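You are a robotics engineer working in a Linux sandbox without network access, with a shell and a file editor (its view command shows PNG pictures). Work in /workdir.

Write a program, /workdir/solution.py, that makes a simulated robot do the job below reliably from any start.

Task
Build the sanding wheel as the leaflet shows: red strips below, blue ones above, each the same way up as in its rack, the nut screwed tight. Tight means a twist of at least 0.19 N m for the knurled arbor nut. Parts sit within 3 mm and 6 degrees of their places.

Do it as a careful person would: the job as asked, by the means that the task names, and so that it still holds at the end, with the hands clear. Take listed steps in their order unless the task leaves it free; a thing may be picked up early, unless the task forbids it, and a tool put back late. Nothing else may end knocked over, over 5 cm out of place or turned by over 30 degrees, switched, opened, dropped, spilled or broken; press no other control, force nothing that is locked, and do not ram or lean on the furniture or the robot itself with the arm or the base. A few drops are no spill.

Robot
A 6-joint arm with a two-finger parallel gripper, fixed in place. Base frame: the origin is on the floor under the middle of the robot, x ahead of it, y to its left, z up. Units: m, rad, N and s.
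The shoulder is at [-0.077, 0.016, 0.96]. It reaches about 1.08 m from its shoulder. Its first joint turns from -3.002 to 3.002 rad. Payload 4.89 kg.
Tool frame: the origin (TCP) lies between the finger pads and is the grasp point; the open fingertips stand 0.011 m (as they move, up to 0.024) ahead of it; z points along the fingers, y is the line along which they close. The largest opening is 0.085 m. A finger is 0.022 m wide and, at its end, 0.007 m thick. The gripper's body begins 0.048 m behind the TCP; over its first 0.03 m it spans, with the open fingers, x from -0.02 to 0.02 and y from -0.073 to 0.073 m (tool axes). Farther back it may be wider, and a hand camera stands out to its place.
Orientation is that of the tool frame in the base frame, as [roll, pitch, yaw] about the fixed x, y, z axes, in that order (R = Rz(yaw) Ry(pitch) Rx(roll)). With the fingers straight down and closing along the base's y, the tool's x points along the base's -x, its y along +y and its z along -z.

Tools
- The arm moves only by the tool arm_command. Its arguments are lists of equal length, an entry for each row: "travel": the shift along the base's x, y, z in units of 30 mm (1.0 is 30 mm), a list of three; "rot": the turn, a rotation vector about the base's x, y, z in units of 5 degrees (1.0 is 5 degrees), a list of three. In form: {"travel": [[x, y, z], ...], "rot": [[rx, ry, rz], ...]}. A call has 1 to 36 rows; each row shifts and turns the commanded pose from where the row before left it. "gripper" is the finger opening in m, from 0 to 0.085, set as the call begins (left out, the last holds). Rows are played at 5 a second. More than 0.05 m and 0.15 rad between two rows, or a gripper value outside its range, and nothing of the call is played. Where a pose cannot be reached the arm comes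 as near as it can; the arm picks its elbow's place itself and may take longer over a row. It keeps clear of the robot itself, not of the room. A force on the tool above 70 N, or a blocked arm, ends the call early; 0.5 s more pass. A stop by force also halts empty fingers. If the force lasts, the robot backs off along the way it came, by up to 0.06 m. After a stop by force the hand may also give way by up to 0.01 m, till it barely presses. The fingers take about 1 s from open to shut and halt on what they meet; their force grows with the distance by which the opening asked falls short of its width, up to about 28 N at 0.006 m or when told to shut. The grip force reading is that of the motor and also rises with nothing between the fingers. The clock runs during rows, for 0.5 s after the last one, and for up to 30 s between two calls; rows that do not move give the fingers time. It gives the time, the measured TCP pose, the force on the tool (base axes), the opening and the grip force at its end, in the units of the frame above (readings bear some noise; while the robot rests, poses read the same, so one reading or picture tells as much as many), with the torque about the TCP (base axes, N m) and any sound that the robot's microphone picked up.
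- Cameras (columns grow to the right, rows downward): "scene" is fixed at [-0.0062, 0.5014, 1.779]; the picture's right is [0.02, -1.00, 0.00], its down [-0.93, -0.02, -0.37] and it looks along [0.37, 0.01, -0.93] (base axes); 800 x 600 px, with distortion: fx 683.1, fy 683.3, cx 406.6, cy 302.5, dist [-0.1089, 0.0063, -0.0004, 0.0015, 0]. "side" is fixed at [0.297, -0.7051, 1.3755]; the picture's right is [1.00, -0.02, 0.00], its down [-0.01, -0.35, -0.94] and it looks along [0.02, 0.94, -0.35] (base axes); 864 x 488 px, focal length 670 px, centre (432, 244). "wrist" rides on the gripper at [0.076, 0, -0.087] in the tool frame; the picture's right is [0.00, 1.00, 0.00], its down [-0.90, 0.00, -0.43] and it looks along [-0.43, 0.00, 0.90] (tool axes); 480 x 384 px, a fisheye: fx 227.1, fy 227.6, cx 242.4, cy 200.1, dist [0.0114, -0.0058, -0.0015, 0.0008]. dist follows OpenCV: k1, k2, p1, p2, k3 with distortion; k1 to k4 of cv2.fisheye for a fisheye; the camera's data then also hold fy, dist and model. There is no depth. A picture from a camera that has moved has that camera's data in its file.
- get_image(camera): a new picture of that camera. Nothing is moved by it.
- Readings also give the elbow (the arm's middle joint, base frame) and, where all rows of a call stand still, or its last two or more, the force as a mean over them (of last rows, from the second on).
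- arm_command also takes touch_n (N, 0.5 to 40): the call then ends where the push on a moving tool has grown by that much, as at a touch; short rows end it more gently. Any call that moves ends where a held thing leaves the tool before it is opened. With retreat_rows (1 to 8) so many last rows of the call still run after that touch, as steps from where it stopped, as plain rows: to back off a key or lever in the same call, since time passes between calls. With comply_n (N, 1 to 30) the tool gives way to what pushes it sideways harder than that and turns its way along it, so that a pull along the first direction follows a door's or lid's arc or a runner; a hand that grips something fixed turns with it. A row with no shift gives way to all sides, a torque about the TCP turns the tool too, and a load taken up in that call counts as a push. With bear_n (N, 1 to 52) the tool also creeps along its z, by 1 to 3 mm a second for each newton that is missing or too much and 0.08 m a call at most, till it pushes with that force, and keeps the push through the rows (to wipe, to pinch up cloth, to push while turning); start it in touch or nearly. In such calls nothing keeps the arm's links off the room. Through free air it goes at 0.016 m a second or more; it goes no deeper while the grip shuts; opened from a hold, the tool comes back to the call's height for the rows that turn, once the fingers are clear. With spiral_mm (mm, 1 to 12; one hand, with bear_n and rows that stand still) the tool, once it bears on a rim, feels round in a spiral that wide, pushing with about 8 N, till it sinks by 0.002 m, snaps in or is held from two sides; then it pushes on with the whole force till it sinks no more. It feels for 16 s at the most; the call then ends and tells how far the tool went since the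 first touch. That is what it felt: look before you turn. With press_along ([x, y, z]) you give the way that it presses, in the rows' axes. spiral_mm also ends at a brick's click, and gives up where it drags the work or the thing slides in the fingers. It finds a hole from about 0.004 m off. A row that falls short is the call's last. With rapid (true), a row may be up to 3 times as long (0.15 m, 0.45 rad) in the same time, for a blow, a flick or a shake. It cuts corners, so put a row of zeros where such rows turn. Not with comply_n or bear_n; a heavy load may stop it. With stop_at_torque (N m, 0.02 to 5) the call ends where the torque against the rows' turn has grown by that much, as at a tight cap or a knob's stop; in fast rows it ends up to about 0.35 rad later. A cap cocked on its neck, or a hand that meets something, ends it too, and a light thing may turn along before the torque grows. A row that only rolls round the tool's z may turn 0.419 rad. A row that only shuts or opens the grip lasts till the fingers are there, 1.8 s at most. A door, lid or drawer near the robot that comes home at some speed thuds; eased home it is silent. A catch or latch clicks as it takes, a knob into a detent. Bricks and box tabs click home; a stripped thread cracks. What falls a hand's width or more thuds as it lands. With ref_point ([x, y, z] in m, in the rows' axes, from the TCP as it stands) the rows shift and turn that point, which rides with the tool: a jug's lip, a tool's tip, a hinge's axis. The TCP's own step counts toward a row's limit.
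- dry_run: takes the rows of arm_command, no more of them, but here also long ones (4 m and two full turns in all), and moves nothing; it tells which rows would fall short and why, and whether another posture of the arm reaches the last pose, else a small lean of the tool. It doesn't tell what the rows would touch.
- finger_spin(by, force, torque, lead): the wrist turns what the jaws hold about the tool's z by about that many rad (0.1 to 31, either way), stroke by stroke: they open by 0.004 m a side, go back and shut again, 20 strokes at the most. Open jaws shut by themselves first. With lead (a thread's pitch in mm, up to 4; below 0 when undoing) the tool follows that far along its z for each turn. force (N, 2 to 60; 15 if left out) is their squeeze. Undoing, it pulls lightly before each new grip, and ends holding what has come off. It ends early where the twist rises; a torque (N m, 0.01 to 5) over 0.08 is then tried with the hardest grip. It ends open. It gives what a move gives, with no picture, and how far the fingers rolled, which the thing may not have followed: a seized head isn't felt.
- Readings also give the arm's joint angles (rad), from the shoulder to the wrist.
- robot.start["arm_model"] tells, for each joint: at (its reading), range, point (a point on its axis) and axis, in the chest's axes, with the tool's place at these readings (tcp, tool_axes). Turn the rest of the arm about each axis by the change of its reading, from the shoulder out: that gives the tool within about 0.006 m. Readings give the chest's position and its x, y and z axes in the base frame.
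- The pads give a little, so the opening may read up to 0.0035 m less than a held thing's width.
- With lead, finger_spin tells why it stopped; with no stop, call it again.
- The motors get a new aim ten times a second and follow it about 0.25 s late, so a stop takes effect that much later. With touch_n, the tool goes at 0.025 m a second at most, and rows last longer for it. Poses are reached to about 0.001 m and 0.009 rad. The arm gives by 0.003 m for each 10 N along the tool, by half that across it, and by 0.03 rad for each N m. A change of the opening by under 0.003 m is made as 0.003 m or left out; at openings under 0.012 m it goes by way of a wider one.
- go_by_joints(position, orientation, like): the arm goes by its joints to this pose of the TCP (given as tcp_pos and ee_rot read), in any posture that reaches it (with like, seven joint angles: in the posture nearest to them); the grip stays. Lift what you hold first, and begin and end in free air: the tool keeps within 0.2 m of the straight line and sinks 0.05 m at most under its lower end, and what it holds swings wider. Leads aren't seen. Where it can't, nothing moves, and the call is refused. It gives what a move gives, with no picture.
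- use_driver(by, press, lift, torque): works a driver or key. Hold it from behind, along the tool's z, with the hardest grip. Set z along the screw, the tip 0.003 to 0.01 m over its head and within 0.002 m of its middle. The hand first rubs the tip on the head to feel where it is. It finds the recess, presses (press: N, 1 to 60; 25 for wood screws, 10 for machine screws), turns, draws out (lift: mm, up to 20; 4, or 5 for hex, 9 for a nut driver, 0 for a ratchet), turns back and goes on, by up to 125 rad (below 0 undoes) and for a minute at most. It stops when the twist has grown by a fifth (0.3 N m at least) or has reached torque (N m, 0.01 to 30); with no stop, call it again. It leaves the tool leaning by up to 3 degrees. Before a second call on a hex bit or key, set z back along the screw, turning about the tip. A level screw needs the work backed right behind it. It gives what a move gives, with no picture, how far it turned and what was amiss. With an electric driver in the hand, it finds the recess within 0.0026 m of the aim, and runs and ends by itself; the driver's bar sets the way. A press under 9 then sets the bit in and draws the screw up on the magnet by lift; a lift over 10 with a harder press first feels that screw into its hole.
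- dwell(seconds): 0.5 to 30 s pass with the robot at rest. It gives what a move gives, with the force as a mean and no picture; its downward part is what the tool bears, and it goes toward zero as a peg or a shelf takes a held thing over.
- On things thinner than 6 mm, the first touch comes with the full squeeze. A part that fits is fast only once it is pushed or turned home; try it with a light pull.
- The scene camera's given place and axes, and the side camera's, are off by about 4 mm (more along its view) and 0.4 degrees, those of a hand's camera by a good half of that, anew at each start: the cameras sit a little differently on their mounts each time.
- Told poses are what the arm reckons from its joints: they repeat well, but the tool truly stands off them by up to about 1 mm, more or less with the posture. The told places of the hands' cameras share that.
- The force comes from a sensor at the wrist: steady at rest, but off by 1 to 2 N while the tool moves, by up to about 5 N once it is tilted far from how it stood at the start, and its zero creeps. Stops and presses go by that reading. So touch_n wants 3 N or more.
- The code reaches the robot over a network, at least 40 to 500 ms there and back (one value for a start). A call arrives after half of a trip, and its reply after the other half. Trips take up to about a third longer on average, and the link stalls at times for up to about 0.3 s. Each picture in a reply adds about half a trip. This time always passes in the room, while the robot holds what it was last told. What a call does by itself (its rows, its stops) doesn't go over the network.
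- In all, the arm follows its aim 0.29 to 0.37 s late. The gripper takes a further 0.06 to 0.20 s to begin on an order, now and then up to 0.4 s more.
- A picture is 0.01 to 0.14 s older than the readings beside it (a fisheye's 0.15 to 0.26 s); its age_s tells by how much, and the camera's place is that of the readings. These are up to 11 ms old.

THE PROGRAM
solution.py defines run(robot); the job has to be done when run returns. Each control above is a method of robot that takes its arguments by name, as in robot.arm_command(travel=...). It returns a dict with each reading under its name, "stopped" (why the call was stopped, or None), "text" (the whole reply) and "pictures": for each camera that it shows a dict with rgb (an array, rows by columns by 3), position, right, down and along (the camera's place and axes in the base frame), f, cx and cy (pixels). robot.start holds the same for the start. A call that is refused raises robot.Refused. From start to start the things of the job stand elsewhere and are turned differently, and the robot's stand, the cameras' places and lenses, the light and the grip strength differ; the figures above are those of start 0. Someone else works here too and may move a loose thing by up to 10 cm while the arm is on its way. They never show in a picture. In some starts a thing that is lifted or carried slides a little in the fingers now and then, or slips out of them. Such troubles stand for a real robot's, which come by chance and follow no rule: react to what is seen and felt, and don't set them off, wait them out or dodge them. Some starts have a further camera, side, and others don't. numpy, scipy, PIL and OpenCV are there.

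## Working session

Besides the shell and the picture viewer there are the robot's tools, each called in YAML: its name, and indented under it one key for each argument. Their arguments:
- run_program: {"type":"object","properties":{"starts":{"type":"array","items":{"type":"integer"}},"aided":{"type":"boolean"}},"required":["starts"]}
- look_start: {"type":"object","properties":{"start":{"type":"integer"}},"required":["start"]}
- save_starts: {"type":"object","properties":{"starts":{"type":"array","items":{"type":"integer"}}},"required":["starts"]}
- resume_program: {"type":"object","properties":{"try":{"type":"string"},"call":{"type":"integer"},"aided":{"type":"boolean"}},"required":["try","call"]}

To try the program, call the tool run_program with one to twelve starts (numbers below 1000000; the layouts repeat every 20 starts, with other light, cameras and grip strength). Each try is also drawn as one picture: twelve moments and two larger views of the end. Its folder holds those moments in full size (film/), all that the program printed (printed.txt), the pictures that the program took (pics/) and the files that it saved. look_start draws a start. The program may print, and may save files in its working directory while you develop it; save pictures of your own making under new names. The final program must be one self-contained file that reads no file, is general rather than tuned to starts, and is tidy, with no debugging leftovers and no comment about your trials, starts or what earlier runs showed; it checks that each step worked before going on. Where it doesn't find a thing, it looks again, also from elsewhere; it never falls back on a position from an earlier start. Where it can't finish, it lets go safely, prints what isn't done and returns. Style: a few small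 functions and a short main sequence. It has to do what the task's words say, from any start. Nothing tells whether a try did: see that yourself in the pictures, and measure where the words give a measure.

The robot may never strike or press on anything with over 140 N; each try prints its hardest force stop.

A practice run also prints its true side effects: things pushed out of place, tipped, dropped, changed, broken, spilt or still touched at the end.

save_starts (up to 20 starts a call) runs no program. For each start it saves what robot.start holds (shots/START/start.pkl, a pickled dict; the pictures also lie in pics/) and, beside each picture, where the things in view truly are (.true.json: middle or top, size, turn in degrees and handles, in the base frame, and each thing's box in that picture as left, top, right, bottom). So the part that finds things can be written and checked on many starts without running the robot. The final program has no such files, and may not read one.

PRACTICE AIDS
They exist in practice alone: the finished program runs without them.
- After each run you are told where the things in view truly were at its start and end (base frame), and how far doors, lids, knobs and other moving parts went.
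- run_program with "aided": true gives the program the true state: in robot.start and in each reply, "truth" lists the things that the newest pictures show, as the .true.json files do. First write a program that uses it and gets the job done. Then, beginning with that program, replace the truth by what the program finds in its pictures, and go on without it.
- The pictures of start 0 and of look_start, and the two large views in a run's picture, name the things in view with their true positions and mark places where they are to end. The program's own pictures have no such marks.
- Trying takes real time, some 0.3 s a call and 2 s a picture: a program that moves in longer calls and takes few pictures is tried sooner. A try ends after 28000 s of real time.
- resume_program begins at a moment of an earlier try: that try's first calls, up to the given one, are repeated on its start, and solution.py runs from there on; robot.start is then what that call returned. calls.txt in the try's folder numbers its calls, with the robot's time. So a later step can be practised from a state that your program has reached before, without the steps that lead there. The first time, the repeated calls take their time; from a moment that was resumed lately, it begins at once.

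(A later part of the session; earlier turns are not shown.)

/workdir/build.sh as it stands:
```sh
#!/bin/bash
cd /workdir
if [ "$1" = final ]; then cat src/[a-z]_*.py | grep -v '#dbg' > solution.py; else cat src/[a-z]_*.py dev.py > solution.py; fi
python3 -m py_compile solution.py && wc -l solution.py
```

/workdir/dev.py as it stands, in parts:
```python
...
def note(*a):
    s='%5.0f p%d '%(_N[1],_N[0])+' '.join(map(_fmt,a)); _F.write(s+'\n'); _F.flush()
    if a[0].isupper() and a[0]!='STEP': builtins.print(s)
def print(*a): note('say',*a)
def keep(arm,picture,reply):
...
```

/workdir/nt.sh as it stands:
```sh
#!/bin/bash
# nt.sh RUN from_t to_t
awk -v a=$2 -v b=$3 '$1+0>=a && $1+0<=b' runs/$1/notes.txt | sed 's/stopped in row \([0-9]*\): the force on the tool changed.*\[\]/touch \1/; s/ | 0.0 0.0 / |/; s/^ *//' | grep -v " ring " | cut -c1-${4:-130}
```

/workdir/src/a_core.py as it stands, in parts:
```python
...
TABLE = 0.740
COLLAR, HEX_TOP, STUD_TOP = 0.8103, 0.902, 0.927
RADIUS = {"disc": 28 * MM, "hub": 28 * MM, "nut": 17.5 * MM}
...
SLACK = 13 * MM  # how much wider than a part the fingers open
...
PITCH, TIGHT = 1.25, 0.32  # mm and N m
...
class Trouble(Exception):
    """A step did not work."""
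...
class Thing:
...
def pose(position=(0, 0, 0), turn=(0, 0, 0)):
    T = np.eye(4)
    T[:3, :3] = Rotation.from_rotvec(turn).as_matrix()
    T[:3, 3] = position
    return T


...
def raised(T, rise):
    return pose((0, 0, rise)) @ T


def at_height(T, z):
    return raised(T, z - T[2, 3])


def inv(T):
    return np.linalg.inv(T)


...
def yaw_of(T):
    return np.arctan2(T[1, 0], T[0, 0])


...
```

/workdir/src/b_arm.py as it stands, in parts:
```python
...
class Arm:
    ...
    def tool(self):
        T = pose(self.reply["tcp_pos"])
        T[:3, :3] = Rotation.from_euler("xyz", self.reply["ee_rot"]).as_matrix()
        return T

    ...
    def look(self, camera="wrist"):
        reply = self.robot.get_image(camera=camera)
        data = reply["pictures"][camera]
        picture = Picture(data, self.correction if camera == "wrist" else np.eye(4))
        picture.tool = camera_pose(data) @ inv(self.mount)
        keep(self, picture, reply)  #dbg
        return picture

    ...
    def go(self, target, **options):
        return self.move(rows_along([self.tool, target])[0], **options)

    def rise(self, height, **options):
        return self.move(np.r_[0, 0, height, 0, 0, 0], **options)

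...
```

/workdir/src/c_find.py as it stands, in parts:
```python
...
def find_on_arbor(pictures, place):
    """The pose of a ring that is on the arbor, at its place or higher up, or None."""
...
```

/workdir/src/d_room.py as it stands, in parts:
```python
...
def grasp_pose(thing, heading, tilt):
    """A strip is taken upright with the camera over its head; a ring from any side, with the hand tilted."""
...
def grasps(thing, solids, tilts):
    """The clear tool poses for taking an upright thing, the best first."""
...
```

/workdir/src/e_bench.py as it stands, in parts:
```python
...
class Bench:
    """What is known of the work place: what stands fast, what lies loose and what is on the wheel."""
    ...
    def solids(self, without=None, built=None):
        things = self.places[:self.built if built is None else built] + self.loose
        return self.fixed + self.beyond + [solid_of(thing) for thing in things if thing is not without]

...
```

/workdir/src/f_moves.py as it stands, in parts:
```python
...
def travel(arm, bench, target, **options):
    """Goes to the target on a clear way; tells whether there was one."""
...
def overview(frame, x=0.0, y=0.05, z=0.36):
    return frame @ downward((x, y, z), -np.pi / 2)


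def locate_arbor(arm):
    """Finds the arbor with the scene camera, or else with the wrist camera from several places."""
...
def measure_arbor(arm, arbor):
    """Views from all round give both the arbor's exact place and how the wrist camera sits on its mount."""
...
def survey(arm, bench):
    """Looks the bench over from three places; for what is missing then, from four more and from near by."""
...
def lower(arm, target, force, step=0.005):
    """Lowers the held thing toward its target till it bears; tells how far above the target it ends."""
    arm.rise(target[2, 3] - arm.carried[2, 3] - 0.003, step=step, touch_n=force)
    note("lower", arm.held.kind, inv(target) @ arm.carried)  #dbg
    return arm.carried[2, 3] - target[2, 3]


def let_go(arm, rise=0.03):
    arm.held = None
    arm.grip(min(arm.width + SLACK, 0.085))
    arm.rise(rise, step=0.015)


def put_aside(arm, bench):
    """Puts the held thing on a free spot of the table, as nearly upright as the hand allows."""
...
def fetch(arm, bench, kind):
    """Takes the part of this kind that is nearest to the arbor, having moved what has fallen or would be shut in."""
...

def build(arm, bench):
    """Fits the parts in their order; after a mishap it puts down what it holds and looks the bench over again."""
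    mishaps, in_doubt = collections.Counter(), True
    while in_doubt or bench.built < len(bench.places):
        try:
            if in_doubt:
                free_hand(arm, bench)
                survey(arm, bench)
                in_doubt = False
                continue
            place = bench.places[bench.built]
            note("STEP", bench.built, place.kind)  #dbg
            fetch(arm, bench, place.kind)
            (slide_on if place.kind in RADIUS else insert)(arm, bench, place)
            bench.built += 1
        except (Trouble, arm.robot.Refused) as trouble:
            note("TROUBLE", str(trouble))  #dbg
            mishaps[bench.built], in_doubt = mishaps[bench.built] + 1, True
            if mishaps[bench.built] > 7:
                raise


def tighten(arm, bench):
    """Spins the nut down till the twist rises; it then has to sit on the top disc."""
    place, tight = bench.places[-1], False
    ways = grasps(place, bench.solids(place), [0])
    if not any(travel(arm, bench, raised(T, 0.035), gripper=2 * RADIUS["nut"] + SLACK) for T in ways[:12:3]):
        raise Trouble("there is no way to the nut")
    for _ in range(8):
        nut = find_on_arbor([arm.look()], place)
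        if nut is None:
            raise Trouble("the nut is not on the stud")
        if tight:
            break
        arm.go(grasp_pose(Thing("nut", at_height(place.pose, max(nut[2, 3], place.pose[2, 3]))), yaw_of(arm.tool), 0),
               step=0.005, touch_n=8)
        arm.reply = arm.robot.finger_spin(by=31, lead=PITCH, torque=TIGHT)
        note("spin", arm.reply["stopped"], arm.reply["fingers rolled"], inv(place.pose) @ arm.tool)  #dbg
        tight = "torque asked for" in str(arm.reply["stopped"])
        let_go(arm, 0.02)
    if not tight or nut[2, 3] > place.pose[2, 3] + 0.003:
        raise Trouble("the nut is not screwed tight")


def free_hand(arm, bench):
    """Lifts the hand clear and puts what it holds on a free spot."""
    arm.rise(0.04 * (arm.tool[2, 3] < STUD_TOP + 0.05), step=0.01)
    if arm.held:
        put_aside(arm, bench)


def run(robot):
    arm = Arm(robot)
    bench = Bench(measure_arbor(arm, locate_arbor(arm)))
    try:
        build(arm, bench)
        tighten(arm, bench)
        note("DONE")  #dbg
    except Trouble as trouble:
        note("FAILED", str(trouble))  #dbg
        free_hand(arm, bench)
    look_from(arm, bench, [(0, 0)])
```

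run_program:
  starts: [1,10,21,30]
  aided: true

```text
start 1: the program ran to its end; ended at 1161 s after 592 calls; force stops 0; side effects: none; picture: runs/024_start1/film.png
truly, at the start (base frame, m): flange disc middle [0.41, 0.545, 0.744], turned 164.0 degrees; flange disc middle [0.417, 0.797, 0.744], turned 123.0 degrees; flange disc middle [0.599, 0.347, 0.744], turned -142.0 degrees; slotted hub middle [0.448, 0.378, 0.758], turned 66.0 degrees; long sanding strip middle [0.393, 0.692, 0.763], turned 45.0 degrees; long sanding strip middle [0.419, 0.665, 0.763], turned 45.0 degrees; long sanding strip middle [0.446, 0.638, 0.763], turned 45.0 degrees; long sanding strip middle [0.473, 0.611, 0.763], turned 45.0 degrees; long sanding strip middle [0.5, 0.584, 0.763], turned 45.0 degrees; long sanding strip middle [0.526, 0.557, 0.763], turned 45.0 degrees; slotted hub middle [0.642, 0.186, 0.758], turned -160.0 degrees; short sanding strip middle [0.642, 0.452, 0.763], turned 43.0 degrees; short sanding strip middle [0.668, 0.425, 0.763], turned 43.0 degrees; short sanding strip middle [0.694, 0.397, 0.763], turned 43.0 degrees; short sanding strip middle [0.72, 0.369, 0.763], turned 43.0 degrees; short sanding strip middle [0.746, 0.341, 0.763], turned 43.0 degrees
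truly, at the end (base frame, m): flange disc middle [0.551, 0.467, 0.858], turned 133.0 degrees; flange disc middle [0.551, 0.466, 0.902], turned -162.0 degrees; flange disc middle [0.552, 0.467, 0.814], turned -128.0 degrees; slotted hub middle [0.552, 0.467, 0.836], turned 135.0 degrees; long sanding strip middle [0.522, 0.498, 0.835], turned 135.0 degrees; long sanding strip middle [0.563, 0.509, 0.835], turned 75.0 degrees; long sanding strip middle [0.51, 0.455, 0.835], turned -165.0 degrees; long sanding strip middle [0.593, 0.479, 0.835], turned 15.0 degrees; long sanding strip middle [0.541, 0.425, 0.835], turned -105.0 degrees; long sanding strip middle [0.582, 0.437, 0.835], turned -45.0 degrees; slotted hub middle [0.552, 0.466, 0.88], turned -165.0 degrees; short sanding strip middle [0.542, 0.432, 0.879], turned -105.0 degrees; short sanding strip middle [0.526, 0.491, 0.879], turned 135.0 degrees; short sanding strip middle [0.517, 0.457, 0.879], turned -165.0 degrees; short sanding strip middle [0.56, 0.501, 0.879], turned 77.0 degrees; short sanding strip middle [0.587, 0.476, 0.879], turned 15.0 degrees
  245 p32 TROUBLE the red part is not in the fingers
  752 p98 TROUBLE the blue part is not in the fingers
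 1155 p126 DONE

start 10: the program ran to its end; ended at 924 s after 473 calls; force stops 0; side effects: none; picture: runs/024_start10/film.png
truly, at the start (base frame, m): flange disc middle [0.356, 0.537, 0.744], turned 100.0 degrees; flange disc middle [0.276, 0.628, 0.744], turned -40.0 degrees; flange disc middle [0.48, 0.506, 0.744], turned 57.0 degrees; slotted hub middle [0.601, 0.582, 0.758], turned 133.0 degrees; long sanding strip middle [0.335, 0.735, 0.763], turned 57.0 degrees; long sanding strip middle [0.367, 0.715, 0.763], turned 57.0 degrees; long sanding strip middle [0.399, 0.694, 0.763], turned 57.0 degrees; long sanding strip middle [0.431, 0.674, 0.763], turned 57.0 degrees; long sanding strip middle [0.463, 0.653, 0.763], turned 57.0 degrees; long sanding strip middle [0.495, 0.633, 0.763], turned 57.0 degrees; slotted hub middle [0.602, 0.443, 0.758], turned 143.0 degrees; short sanding strip middle [0.661, 0.518, 0.763], turned 46.0 degrees; short sanding strip middle [0.689, 0.491, 0.763], turned 46.0 degrees; short sanding strip middle [0.717, 0.465, 0.763], turned 46.0 degrees; short sanding strip middle [0.744, 0.439, 0.763], turned 46.0 degrees; short sanding strip middle [0.772, 0.413, 0.763], turned 46.0 degrees
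truly, at the end (base frame, m): flange disc middle [0.551, 0.538, 0.858], turned 127.0 degrees; flange disc middle [0.552, 0.537, 0.902], turned -90.0 degrees; flange disc middle [0.552, 0.538, 0.814], turned -98.0 degrees; slotted hub middle [0.552, 0.537, 0.836], turned -166.0 degrees; long sanding strip middle [0.522, 0.568, 0.835], turned 134.0 degrees; long sanding strip middle [0.51, 0.527, 0.835], turned -166.0 degrees; long sanding strip middle [0.563, 0.579, 0.835], turned 74.0 degrees; long sanding strip middle [0.54, 0.496, 0.835], turned -106.0 degrees; long sanding strip middle [0.594, 0.548, 0.835], turned 14.0 degrees; long sanding strip middle [0.582, 0.506, 0.835], turned -46.0 degrees; slotted hub middle [0.551, 0.537, 0.88], turned -168.0 degrees; short sanding strip middle [0.562, 0.572, 0.879], turned 72.0 degrees; short sanding strip middle [0.527, 0.564, 0.879], turned 133.0 degrees; short sanding strip middle [0.516, 0.529, 0.879], turned -166.0 degrees; short sanding strip middle [0.541, 0.503, 0.879], turned -106.0 degrees; short sanding strip middle [0.586, 0.546, 0.879], turned 12.0 degrees
   65 p11 TROUBLE the hub part is not in the fingers
  920 p104 DONE

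start 21: the program ran to its end; ended at 1105 s after 525 calls; force stops 0; side effects: none; picture: runs/024_start21/film.png
truly, at the start (base frame, m): flange disc middle [0.41, 0.545, 0.744], turned 164.0 degrees; flange disc middle [0.417, 0.797, 0.744], turned 123.0 degrees; flange disc middle [0.599, 0.347, 0.744], turned -142.0 degrees; slotted hub middle [0.448, 0.378, 0.758], turned 66.0 degrees; long sanding strip middle [0.393, 0.692, 0.763], turned 45.0 degrees; long sanding strip middle [0.419, 0.665, 0.763], turned 45.0 degrees; long sanding strip middle [0.446, 0.638, 0.763], turned 45.0 degrees; long sanding strip middle [0.473, 0.611, 0.763], turned 45.0 degrees; long sanding strip middle [0.5, 0.584, 0.763], turned 45.0 degrees; long sanding strip middle [0.526, 0.557, 0.763], turned 45.0 degrees; slotted hub middle [0.642, 0.186, 0.758], turned -160.0 degrees; short sanding strip middle [0.642, 0.452, 0.763], turned 43.0 degrees; short sanding strip middle [0.668, 0.425, 0.763], turned 43.0 degrees; short sanding strip middle [0.694, 0.397, 0.763], turned 43.0 degrees; short sanding strip middle [0.72, 0.369, 0.763], turned 43.0 degrees; short sanding strip middle [0.746, 0.341, 0.763], turned 43.0 degrees
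truly, at the end (base frame, m): flange disc middle [0.552, 0.467, 0.814], turned 148.0 degrees; flange disc middle [0.552, 0.466, 0.902], turned -148.0 degrees; flange disc middle [0.552, 0.467, 0.858], turned -164.0 degrees; slotted hub middle [0.552, 0.467, 0.836], turned 134.0 degrees; long sanding strip middle [0.522, 0.498, 0.835], turned 134.0 degrees; long sanding strip middle [0.563, 0.508, 0.835], turned 74.0 degrees; long sanding strip middle [0.51, 0.456, 0.835], turned -166.0 degrees; long sanding strip middle [0.593, 0.477, 0.835], turned 14.0 degrees; long sanding strip middle [0.54, 0.425, 0.835], turned -106.0 degrees; long sanding strip middle [0.582, 0.436, 0.835], turned -46.0 degrees; slotted hub middle [0.551, 0.467, 0.88], turned -166.0 degrees; short sanding strip middle [0.561, 0.502, 0.879], turned 74.0 degrees; short sanding strip middle [0.526, 0.493, 0.879], turned 134.0 degrees; short sanding strip middle [0.516, 0.458, 0.879], turned -166.0 degrees; short sanding strip middle [0.541, 0.432, 0.879], turned -106.0 degrees; short sanding strip middle [0.586, 0.475, 0.879], turned 14.0 degrees
   69 p11 TROUBLE the fingers did not shut on the disc part
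  136 p20 TROUBLE the hub part is not in the fingers
  495 p61 TROUBLE the disc part is not in the fingers
 1099 p116 DONE

start 30: the program ran to its end; ended at 917 s after 470 calls; force stops 0; side effects: none; picture: runs/024_start30/film.png
truly, at the start (base frame, m): flange disc middle [0.356, 0.537, 0.744], turned 100.0 degrees; flange disc middle [0.276, 0.628, 0.744], turned -40.0 degrees; flange disc middle [0.48, 0.506, 0.744], turned 57.0 degrees; slotted hub middle [0.601, 0.582, 0.758], turned 133.0 degrees; long sanding strip middle [0.335, 0.735, 0.763], turned 57.0 degrees; long sanding strip middle [0.367, 0.715, 0.763], turned 57.0 degrees; long sanding strip middle [0.399, 0.694, 0.763], turned 57.0 degrees; long sanding strip middle [0.431, 0.674, 0.763], turned 57.0 degrees; long sanding strip middle [0.463, 0.653, 0.763], turned 57.0 degrees; long sanding strip middle [0.495, 0.633, 0.763], turned 57.0 degrees; slotted hub middle [0.602, 0.443, 0.758], turned 143.0 degrees; short sanding strip middle [0.661, 0.518, 0.763], turned 46.0 degrees; short sanding strip middle [0.689, 0.491, 0.763], turned 46.0 degrees; short sanding strip middle [0.717, 0.465, 0.763], turned 46.0 degrees; short sanding strip middle [0.744, 0.439, 0.763], turned 46.0 degrees; short sanding strip middle [0.772, 0.413, 0.763], turned 46.0 degrees
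truly, at the end (base frame, m): flange disc middle [0.552, 0.538, 0.858], turned 69.0 degrees; flange disc middle [0.552, 0.538, 0.902], turned -85.0 degrees; flange disc middle [0.552, 0.538, 0.814], turned -97.0 degrees; slotted hub middle [0.552, 0.537, 0.88], turned 75.0 degrees; long sanding strip middle [0.521, 0.568, 0.835], turned 136.0 degrees; long sanding strip middle [0.51, 0.526, 0.835], turned -164.0 degrees; long sanding strip middle [0.562, 0.579, 0.835], turned 76.0 degrees; long sanding strip middle [0.541, 0.496, 0.835], turned -104.0 degrees; long sanding strip middle [0.593, 0.549, 0.835], turned 16.0 degrees; long sanding strip middle [0.582, 0.508, 0.835], turned -44.0 degrees; slotted hub middle [0.551, 0.538, 0.836], turned -164.0 degrees; short sanding strip middle [0.561, 0.572, 0.879], turned 73.0 degrees; short sanding strip middle [0.526, 0.562, 0.879], turned 135.0 degrees; short sanding strip middle [0.517, 0.527, 0.879], turned -165.0 degrees; short sanding strip middle [0.542, 0.502, 0.879], turned -105.0 degrees; short sanding strip middle [0.586, 0.547, 0.879], turned 15.0 degrees
  913 p105 DONE
```

```bash
cd /workdir; ./nt.sh 024_start1 225 420 150; echo; ./nt.sh 024_start1 735 960 150
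```

```text
234 p30 take red [-159.0 20.2 40.5 |90.5] [-159.2 43.7 47.5 | -180.0 0.0 -89.5] 0.006
234 p31 refit red 0.722 [1.3 -0.3 0.0 |-0.4]
241 p32 held red 0.795 [-0.7 -0.1 -0.1 |-0.0]
245 p32   reply stopped in row 3: the held thing left the tool; the commanded pose is now the measured one [] F [-0.6, -0.2, 0.0] w 0.000
245 p32 TROUBLE the red part is not in the fingers
263 p35 in slot -0.600 [-0.3 1.3 -11.1 |-5.0]
263 p35 no way [270.0 120.0 360.0 | 180.0 0.0 -90.0]
274 p37 no way [-300.0 120.0 360.0 | 180.0 0.0 -90.0]
274 p37 in slot -0.600 [2.2 1.7 -8.8 |-7.3]
274 p37 clue red 2.590 [-158.0, 32.0, 25.0]
297 p41 lies red 0.553 [451.0 593.2 781.4 | -0.6 1.4 42.9] [35, 40, -20, 22, -17, 5, 4, 16, 5, 32, 20, 22]
297 p41 STEP 4 red
307 p41 take red [-159.9 19.0 40.8 |87.9] [-159.0 42.5 47.8 | -180.0 0.0 -92.1] 0.006
307 p42 refit red 0.711 [0.6 -0.3 0.0 |0.1]
314 p43 held red 0.818 [-1.2 -0.0 -0.2 |0.0]
321 p44 held red 0.886 [0.0 -0.2 -0.2 |0.0]
321 p44 hub 0.760 [-0.2 0.6 0.0 |-0.6]
323 p44 aim [-0.6 0.4 38.3 | 0.3 0.0 -0.3]
328 p44   reply touch 9 F [-0.2, -0.2, 0.8] w 0.008
328 p44 lower red [-0.4 0.4 -0.3 | 0.3 0.0 -0.3]
330 p45 hub 0.583 [-0.5 0.4 0.0 |-0.8]
336 p46 in slot 0.794 [1.1 0.8 -1.3 |-0.3]
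336 p46 STEP 5 red
341 p46 take red [-197.0 19.8 40.5 |90.5] [-197.2 43.3 47.5 | -180.0 0.0 -89.5] 0.006
341 p47 refit red 0.696 [1.9 -0.7 0.0 |0.1]
349 p48 held red 0.727 [-1.3 -0.5 -0.3 | -0.0 0.0 0.0]
359 p49 held red 0.864 [0.1 0.2 0.1 | -0.0 0.0 -0.0]
359 p49 hub 0.730 [-0.1 0.1 0.0 |-0.9]
361 p49 aim [0.3 -0.7 39.4 | -0.1 -0.3 0.4]
363 p49   reply touch 6 F [-0.5, -0.1, 1.1] w 0.008
372 p49   reply stopped in row 2: it sank and bears again, or is held from two sides; the commanded pose i ['the tool went since the first touch:[0.00
372 p49 spiral [-2.2 -1.1 -0.0 | -0.1 0.3 0.9]
373 p50 hub 0.676 [-0.2 0.1 0.0 |-0.5]
379 p51 in slot 0.567 [1.9 -0.4 -6.8 |-1.9]
379 p51 STEP 6 red
388 p51 take red [-235.0 19.5 40.5 |90.5] [-235.2 43.0 47.5 | -180.0 0.0 -89.5] 0.006
388 p52 refit red 0.699 [2.0 -0.0 0.0 |-0.4]
395 p53 held red 0.773 [-0.4 0.0 -0.2 | -0.0 0.0 0.0]
404 p54 held red 0.955 [0.2 -0.3 -0.6 | -0.0 0.0 0.0]
404 p54 hub 0.809 [-0.5 -0.1 0.0 |-0.8]
406 p54 aim [0.8 0.6 39.0 | 0.0 -0.2 -0.1]
408 p54   reply touch 8 F [-1.0, 0.5, 0.8] w 0.008
415 p54   reply stopped in row 2: it sank and bears again, or is held from two sides; the commanded pose i ['the tool went since the first touch:[0.00
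415 p54 spiral [-0.7 -0.3 -1.9 | -0.0 0.0 -0.1]
416 p55 hub 0.614 [0.1 -0.4 0.0 |1.4]

738 p96 take blue [264.9 27.9 40.5 |87.5] [265.9 51.3 47.5 | -180.0 0.0 -92.5] 0.006
738 p97 refit blue 0.731 [1.9 1.9 0.0 |0.3]
745 p98 held blue 0.886 [0.1 -0.1 -0.1 |0.0]
752 p98   reply stopped in row 7: the held thing left the tool; the commanded pose is now the measured one [] F [-0.2, -0.1, -0.1] w 0.000
752 p98 TROUBLE the blue part is not in the fingers
770 p101 in slot -0.405 [3.6 -1.5 -5.2 |0.1]
770 p101 no way [270.0 120.0 360.0 | 180.0 0.0 -90.0]
782 p103 no way [-300.0 120.0 360.0 | 180.0 0.0 -90.0]
782 p103 in slot -0.380 [1.9 1.2 -11.4 |-0.3]
782 p103 clue blue 4.787 [178.0, 44.0, 15.0]
804 p107 lies blue 0.932 [684.9 382.5 758.6 | -87.0 -1.7 15.3] [40, 113, 27, 43, 97, 119, 13, 109, 56, 116, 36, 113]
804 p107 STEP 15 blue
818 p107 take blue [154.3 36.1 18.6 | -87.0 -1.7 60.4] [164.0 50.5 43.1 | 178.1 30.0 149.4] 0.001
818 p108 refit blue 0.844 [-0.2 -0.1 -1.3 | 0.0 -0.0 0.0]
833 p108 put blue [167.3 -62.7 34.5 |45.0]
835 p108   reply touch 8 F [-2.3, 3.1, -0.5] w 0.036
835 p108 lower blue [0.5 0.0 -0.5 | -0.4 -0.1 0.2]
845 p108 take blue [167.3 -62.7 34.5 |45.0] [183.9 -46.1 41.5 | -180.0 0.0 -135.0] 0.012
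845 p109 refit blue 0.844 [-0.2 -2.3 0.0 |1.0]
852 p110 held blue 0.955 [-0.7 -0.1 -0.2 |0.0]
860 p111 held blue 1.000 [0.1 -0.0 -0.1 |0.0]
860 p111 hub 0.912 [0.2 0.4 0.0 |0.1]
862 p111 aim [0.2 0.3 38.7 | -0.0 -0.0 0.1]
867 p111 lower blue [-0.4 0.5 -0.6 | 0.1 0.0 0.2]
869 p112 hub 0.716 [-0.0 0.2 0.0 |0.5]
876 p113 in slot 0.791 [0.8 1.8 -2.8 |-4.0]
876 p113 STEP 16 disc
883 p113 take disc [-331.2 140.5 8.0 |0.0] [-331.2 140.5 20.8 | -180.0 0.0 -118.9] 0.011
883 p114 refit disc 1.000 [1.8 -2.4 0.0 |-0.0]
898 p114 put disc [-300.0 -70.0 8.0 |75.0]
900 p114   reply touch 7 F [-0.3, 0.0, 0.3] w 0.054
900 p114 lower disc [-0.5 -0.5 -0.1 | -0.0 -0.0 0.0]
909 p114 take disc [-300.0 -70.0 8.0 |75.0] [-297.9 -65.5 23.6 | 180.0 -35.0 -114.9] 0.011
909 p115 refit disc 0.978 [-0.8 0.9 0.0 |-0.0]
916 p116 held disc 0.978 [-1.0 -0.1 0.2 |0.0]
924 p117 held disc 1.000 [0.0 0.0 -0.2 |0.0]
929 p117 lower disc [-0.2 -0.4 -0.2 | 0.1 0.2 0.3]
934 p118 on arbor disc 1.000 [0.1 0.3 -0.9 |-0.0]
934 p118 STEP 17 nut
939 p118 take nut [146.4 -127.5 18.5 |0.0] [146.4 -127.5 25.9 | -180.0 0.0 -118.9] 0.012
939 p119 refit nut 0.860 [0.7 -0.3 0.0 |-0.0]
946 p120 held nut 0.920 [0.1 -0.3 -0.2 | -0.0 0.0 -0.0]
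953 p121 held nut 0.840 [-0.0 0.1 -0.4 |0.0]
958 p121   reply touch 8 F [-0.5, 0.0, 0.4] w 0.035
958 p121 lower nut [1.0 0.6 8.4 | 0.1 0.3 0.1]
```

View /workdir/runs/024_start1/film.png

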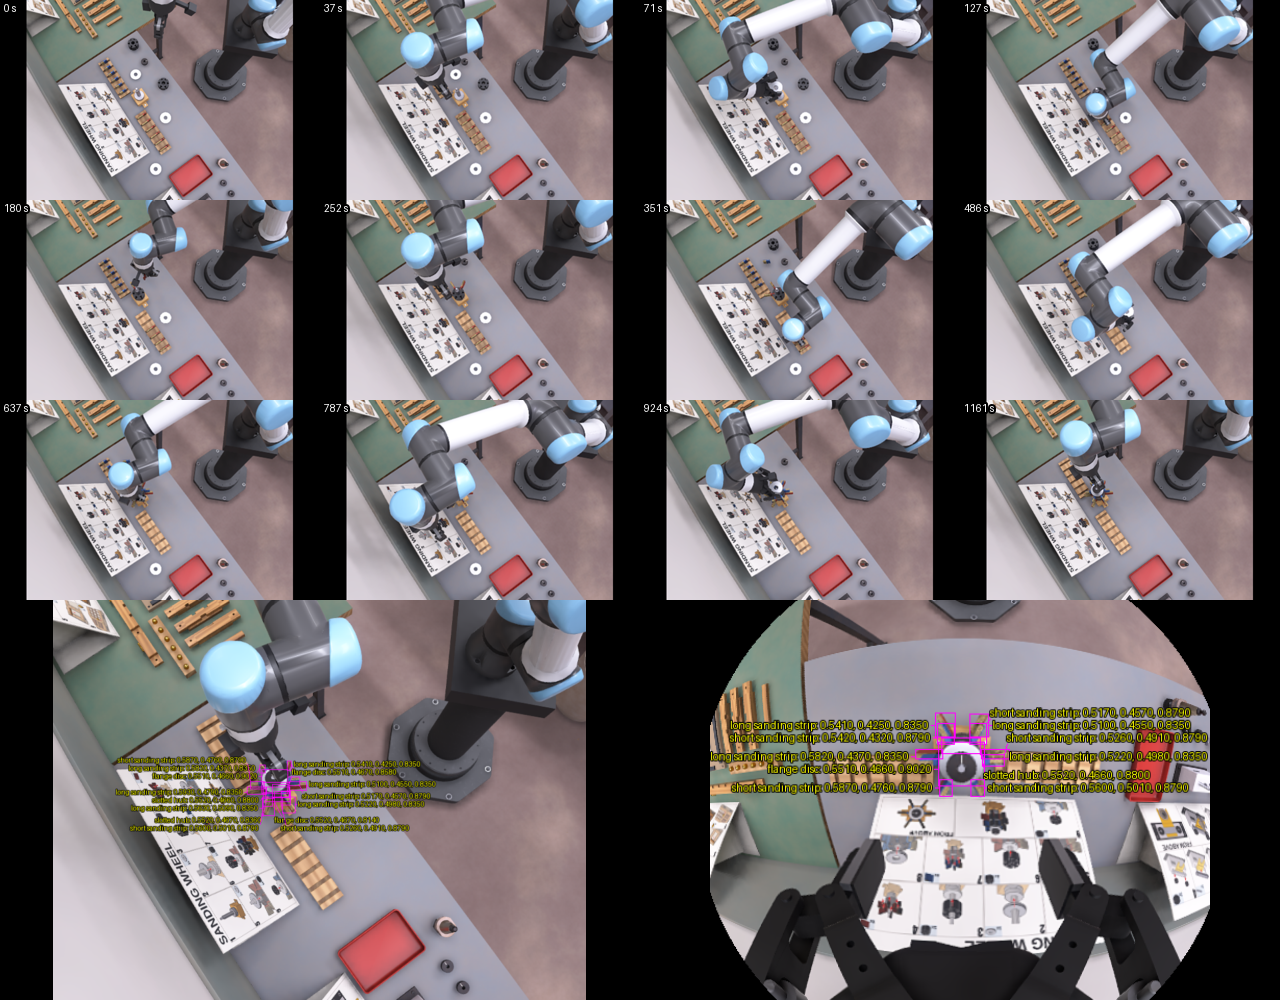

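```bash
cd /workdir; ./nt.sh 024_start21 45 200 150; echo; ./nt.sh 024_start21 480 560 150; echo; ./nt.sh 024_start10 50 110 150
```

```text
48 p10 STEP 0 disc
57 p10 take disc [118.4 -50.9 8.0 |0.0] [120.5 -46.5 23.6 | 180.0 -35.0 -114.9] 0.012
57 p11 refit disc 0.956 [-0.6 0.1 0.0 |0.0]
69 p11 TROUBLE the fingers did not shut on the disc part
88 p14 STEP 0 disc
95 p14 take disc [-155.8 -45.0 8.0 |0.0] [-155.8 -40.1 23.6 | 180.0 -35.0 -90.9] 0.012
95 p15 refit disc 0.911 [0.1 -0.2 0.0 |0.0]
102 p16 held disc 0.967 [-0.2 0.3 -0.4 | -0.0 0.0 0.0]
109 p17 held disc 0.867 [-0.0 0.0 -0.5 | -0.0 0.0 -0.0]
117 p17   reply touch 27 F [-1.3, -0.2, 0.3] w 0.056
117 p17 lower disc [-0.3 -0.3 -1.9 | -0.1 0.1 -0.1]
121 p18 on arbor disc 0.644 [0.4 -0.1 -0.1 |-0.0]
121 p18 STEP 1 hub
126 p18 take hub [-10.2 -136.9 36.0 |0.0] [-6.7 -133.4 42.4 | 180.0 -35.0 -134.9] 0.012
126 p19 refit hub 0.608 [0.3 1.2 0.0 |-7.6]
134 p20 held hub 0.662 [-0.5 -0.2 0.0 | -0.0 0.0 -0.4]
136 p20   reply stopped in row 4: the held thing left the tool; the commanded pose is now the measured one [] F [-0.9, -2.0, -0.9] w 0.038
136 p20 TROUBLE the hub part is not in the fingers
155 p23 STEP 1 hub
162 p23 take hub [-25.0 -126.4 36.0 |0.0] [-20.1 -125.2 42.4 | 180.0 -35.0 -166.9] 0.011
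162 p24 refit hub 0.637 [0.4 1.2 0.0 |-5.0]
170 p25 held hub 0.554 [-0.6 -0.3 -0.3 | -0.0 0.0 -1.1]
178 p26 held hub 0.657 [0.0 0.1 -0.8 | -0.0 0.0 -0.9]
186 p26 lower hub [-0.1 0.7 -1.8 | -0.3 0.2 0.2]
189 p27 on arbor hub 0.672 [0.1 0.5 -1.6 |0.7]
189 p27 STEP 2 red
195 p27 take red [-83.0 20.8 40.5 |90.5] [-83.2 44.3 47.5 | 180.0 0.0 -89.5] 0.004
195 p28 refit red 0.657 [0.0 -1.1 0.0 |0.0]

484 p59 take disc [198.4 -31.4 8.0 |0.0] [198.8 -26.5 23.6 | 180.0 -35.0 -94.9] 0.012
484 p60 refit disc 0.911 [0.2 -0.2 0.0 |0.0]
491 p61 held disc 0.989 [-0.3 -0.8 -0.8 | -0.0 0.0 -0.0]
495 p61   reply stopped in row 5: the held thing left the tool; the commanded pose is now the measured one [] F [-1.4, -1.0, -1.3] w 0.015
495 p61 TROUBLE the disc part is not in the fingers
513 p64 STEP 8 disc
520 p64 take disc [198.8 -31.9 8.0 |0.0] [199.2 -27.0 23.6 | 180.0 -35.0 -94.9] 0.012
520 p65 refit disc 0.911 [0.0 0.0 0.0 |0.0]
526 p66 held disc 0.878 [0.0 -0.4 -0.9 | -0.0 0.0 0.0]
534 p67 held disc 0.856 [-0.1 -0.2 -0.6 |-0.0]
540 p67 lower disc [-0.2 0.8 -1.6 | -0.0 -0.2 0.1]
544 p68 on arbor disc 0.856 [0.6 0.7 -0.1 |-0.0]
544 p68 STEP 9 hub
550 p68 take hub [262.8 -135.1 36.0 |0.0] [264.2 -130.4 42.4 | -180.0 -35.0 -106.9] 0.012
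550 p69 refit hub 0.632 [0.1 1.4 0.0 |4.2]
558 p70 held hub 0.559 [-0.2 -0.3 -0.4 |1.4]

54 p10 take hub [3.1 66.7 36.0 |-0.0] [7.2 73.0 41.5 | -180.0 -12.0 -123.1] 0.004
54 p11 refit hub 0.611 [0.3 -0.7 0.0 |-3.1]
65 p11   reply stopped in row 5: the held thing left the tool; the commanded pose is now the measured one ['heard:thud'] F [0.2, -0.1, 0.1] w 0.020
65 p11 TROUBLE the hub part is not in the fingers
80 p14 STEP 0 disc
89 p14 take disc [-29.3 -72.4 8.0 |-0.0] [-32.6 -76.1 23.6 | 180.0 -35.0 48.9] 0.009
89 p15 refit disc 1.000 [0.5 -0.7 0.0 |-0.0]
96 p16 held disc 1.000 [0.9 1.1 -0.5 |-0.0]
106 p17 held disc 0.944 [-0.0 -0.1 -0.4 |0.0]
```

```bash
cd /workdir; python3 - <<'EOF'
s=open('src/f_moves.py').read()
i=s.index('def build(arm, bench):')
s=s[:i]+'''def tighten(arm, bench):
    """Spins the nut down till the twist rises; it then has to sit on the top disc."""
    place, tight = bench.places[-1], False
    ways = grasps(place, bench.solids(place), [0])
    if not any(travel(arm, bench, raised(T, 0.035), gripper=2 * RADIUS["nut"] + SLACK) for T in ways[:12:3]):
        raise Trouble("there is no way to the nut")
    for _ in range(8):
        nut = find_on_arbor([arm.look()], place)
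        if nut is None:
            bench.built -= 1
            raise Trouble("the nut is not on the stud")
        if tight:
            break
        arm.go(grasp_pose(Thing("nut", at_height(place.pose, max(nut[2, 3], place.pose[2, 3]))), yaw_of(arm.tool), 0),
               step=0.005, touch_n=8)
        arm.reply = arm.robot.finger_spin(by=31, lead=PITCH, torque=TIGHT)
        note("spin", arm.reply["stopped"], arm.reply["fingers rolled"], inv(place.pose) @ arm.tool)  #dbg
        tight = "torque asked for" in str(arm.reply["stopped"])
        let_go(arm, 0.02)
    if not tight or nut[2, 3] > place.pose[2, 3] + 0.003:
        raise Trouble("the nut does not come tight on the top disc")


def free_hand(arm, bench):
    """Lifts the hand clear and puts what it holds on a free spot."""
    arm.rise(0.04 * (arm.tool[2, 3] < STUD_TOP + 0.05), step=0.01)
    if arm.held:
        put_aside(arm, bench)


def build(arm, bench):
    """Fits the parts in their order; after a mishap it puts down what it holds and looks the bench over again."""
    mishaps = collections.Counter()
    while True:
        try:
            free_hand(arm, bench)
            survey(arm, bench)
            for place in bench.places[bench.built:]:
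                note("STEP", bench.built, place.kind)  #dbg
                fetch(arm, bench, place.kind)
                (slide_on if place.kind in RADIUS else insert)(arm, bench, place)
                bench.built += 1
            return tighten(arm, bench)
        except (Trouble, arm.robot.Refused) as trouble:
            print(f"Looking again, because {trouble}.")
            mishaps[bench.built] += 1
            if mishaps[bench.built] > 7:
                raise


def stand_clear(arm, bench):
    """Puts down what is still held, if need be right under the hand, and lifts the hand away."""
    with contextlib.suppress(Trouble, arm.robot.Refused):
        free_hand(arm, bench)
    with contextlib.suppress(Trouble, arm.robot.Refused):
        if arm.held:
            lower(arm, at_height(arm.carried, TABLE), 5)
            let_go(arm)
        travel(arm, bench, overview(bench.arbor), gripper=0.085)


def run(robot):
    arm, bench = Arm(robot), None
    try:
        bench = Bench(measure_arbor(arm, locate_arbor(arm)))
        build(arm, bench)
        print("The wheel is built and the nut is tight.")
    except (Trouble, robot.Refused) as trouble:
        left = ", ".join(place.kind for place in bench.places[bench.built:]) if bench and bench.places else "all"
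        print(f"Not done, because {trouble}. The nut is not tight; parts not fitted: {left or 'none'}.")
    if bench:
        stand_clear(arm, bench)
'''
open('src/f_moves.py','w').write(s)
d=open('dev.py').read()
d=d.replace("def print(*a): note('say',*a)","def print(*a): note('SAY',*a)")
open('dev.py','w').write(d)
EOF
./build.sh
```

```text
1295 solution.py
```

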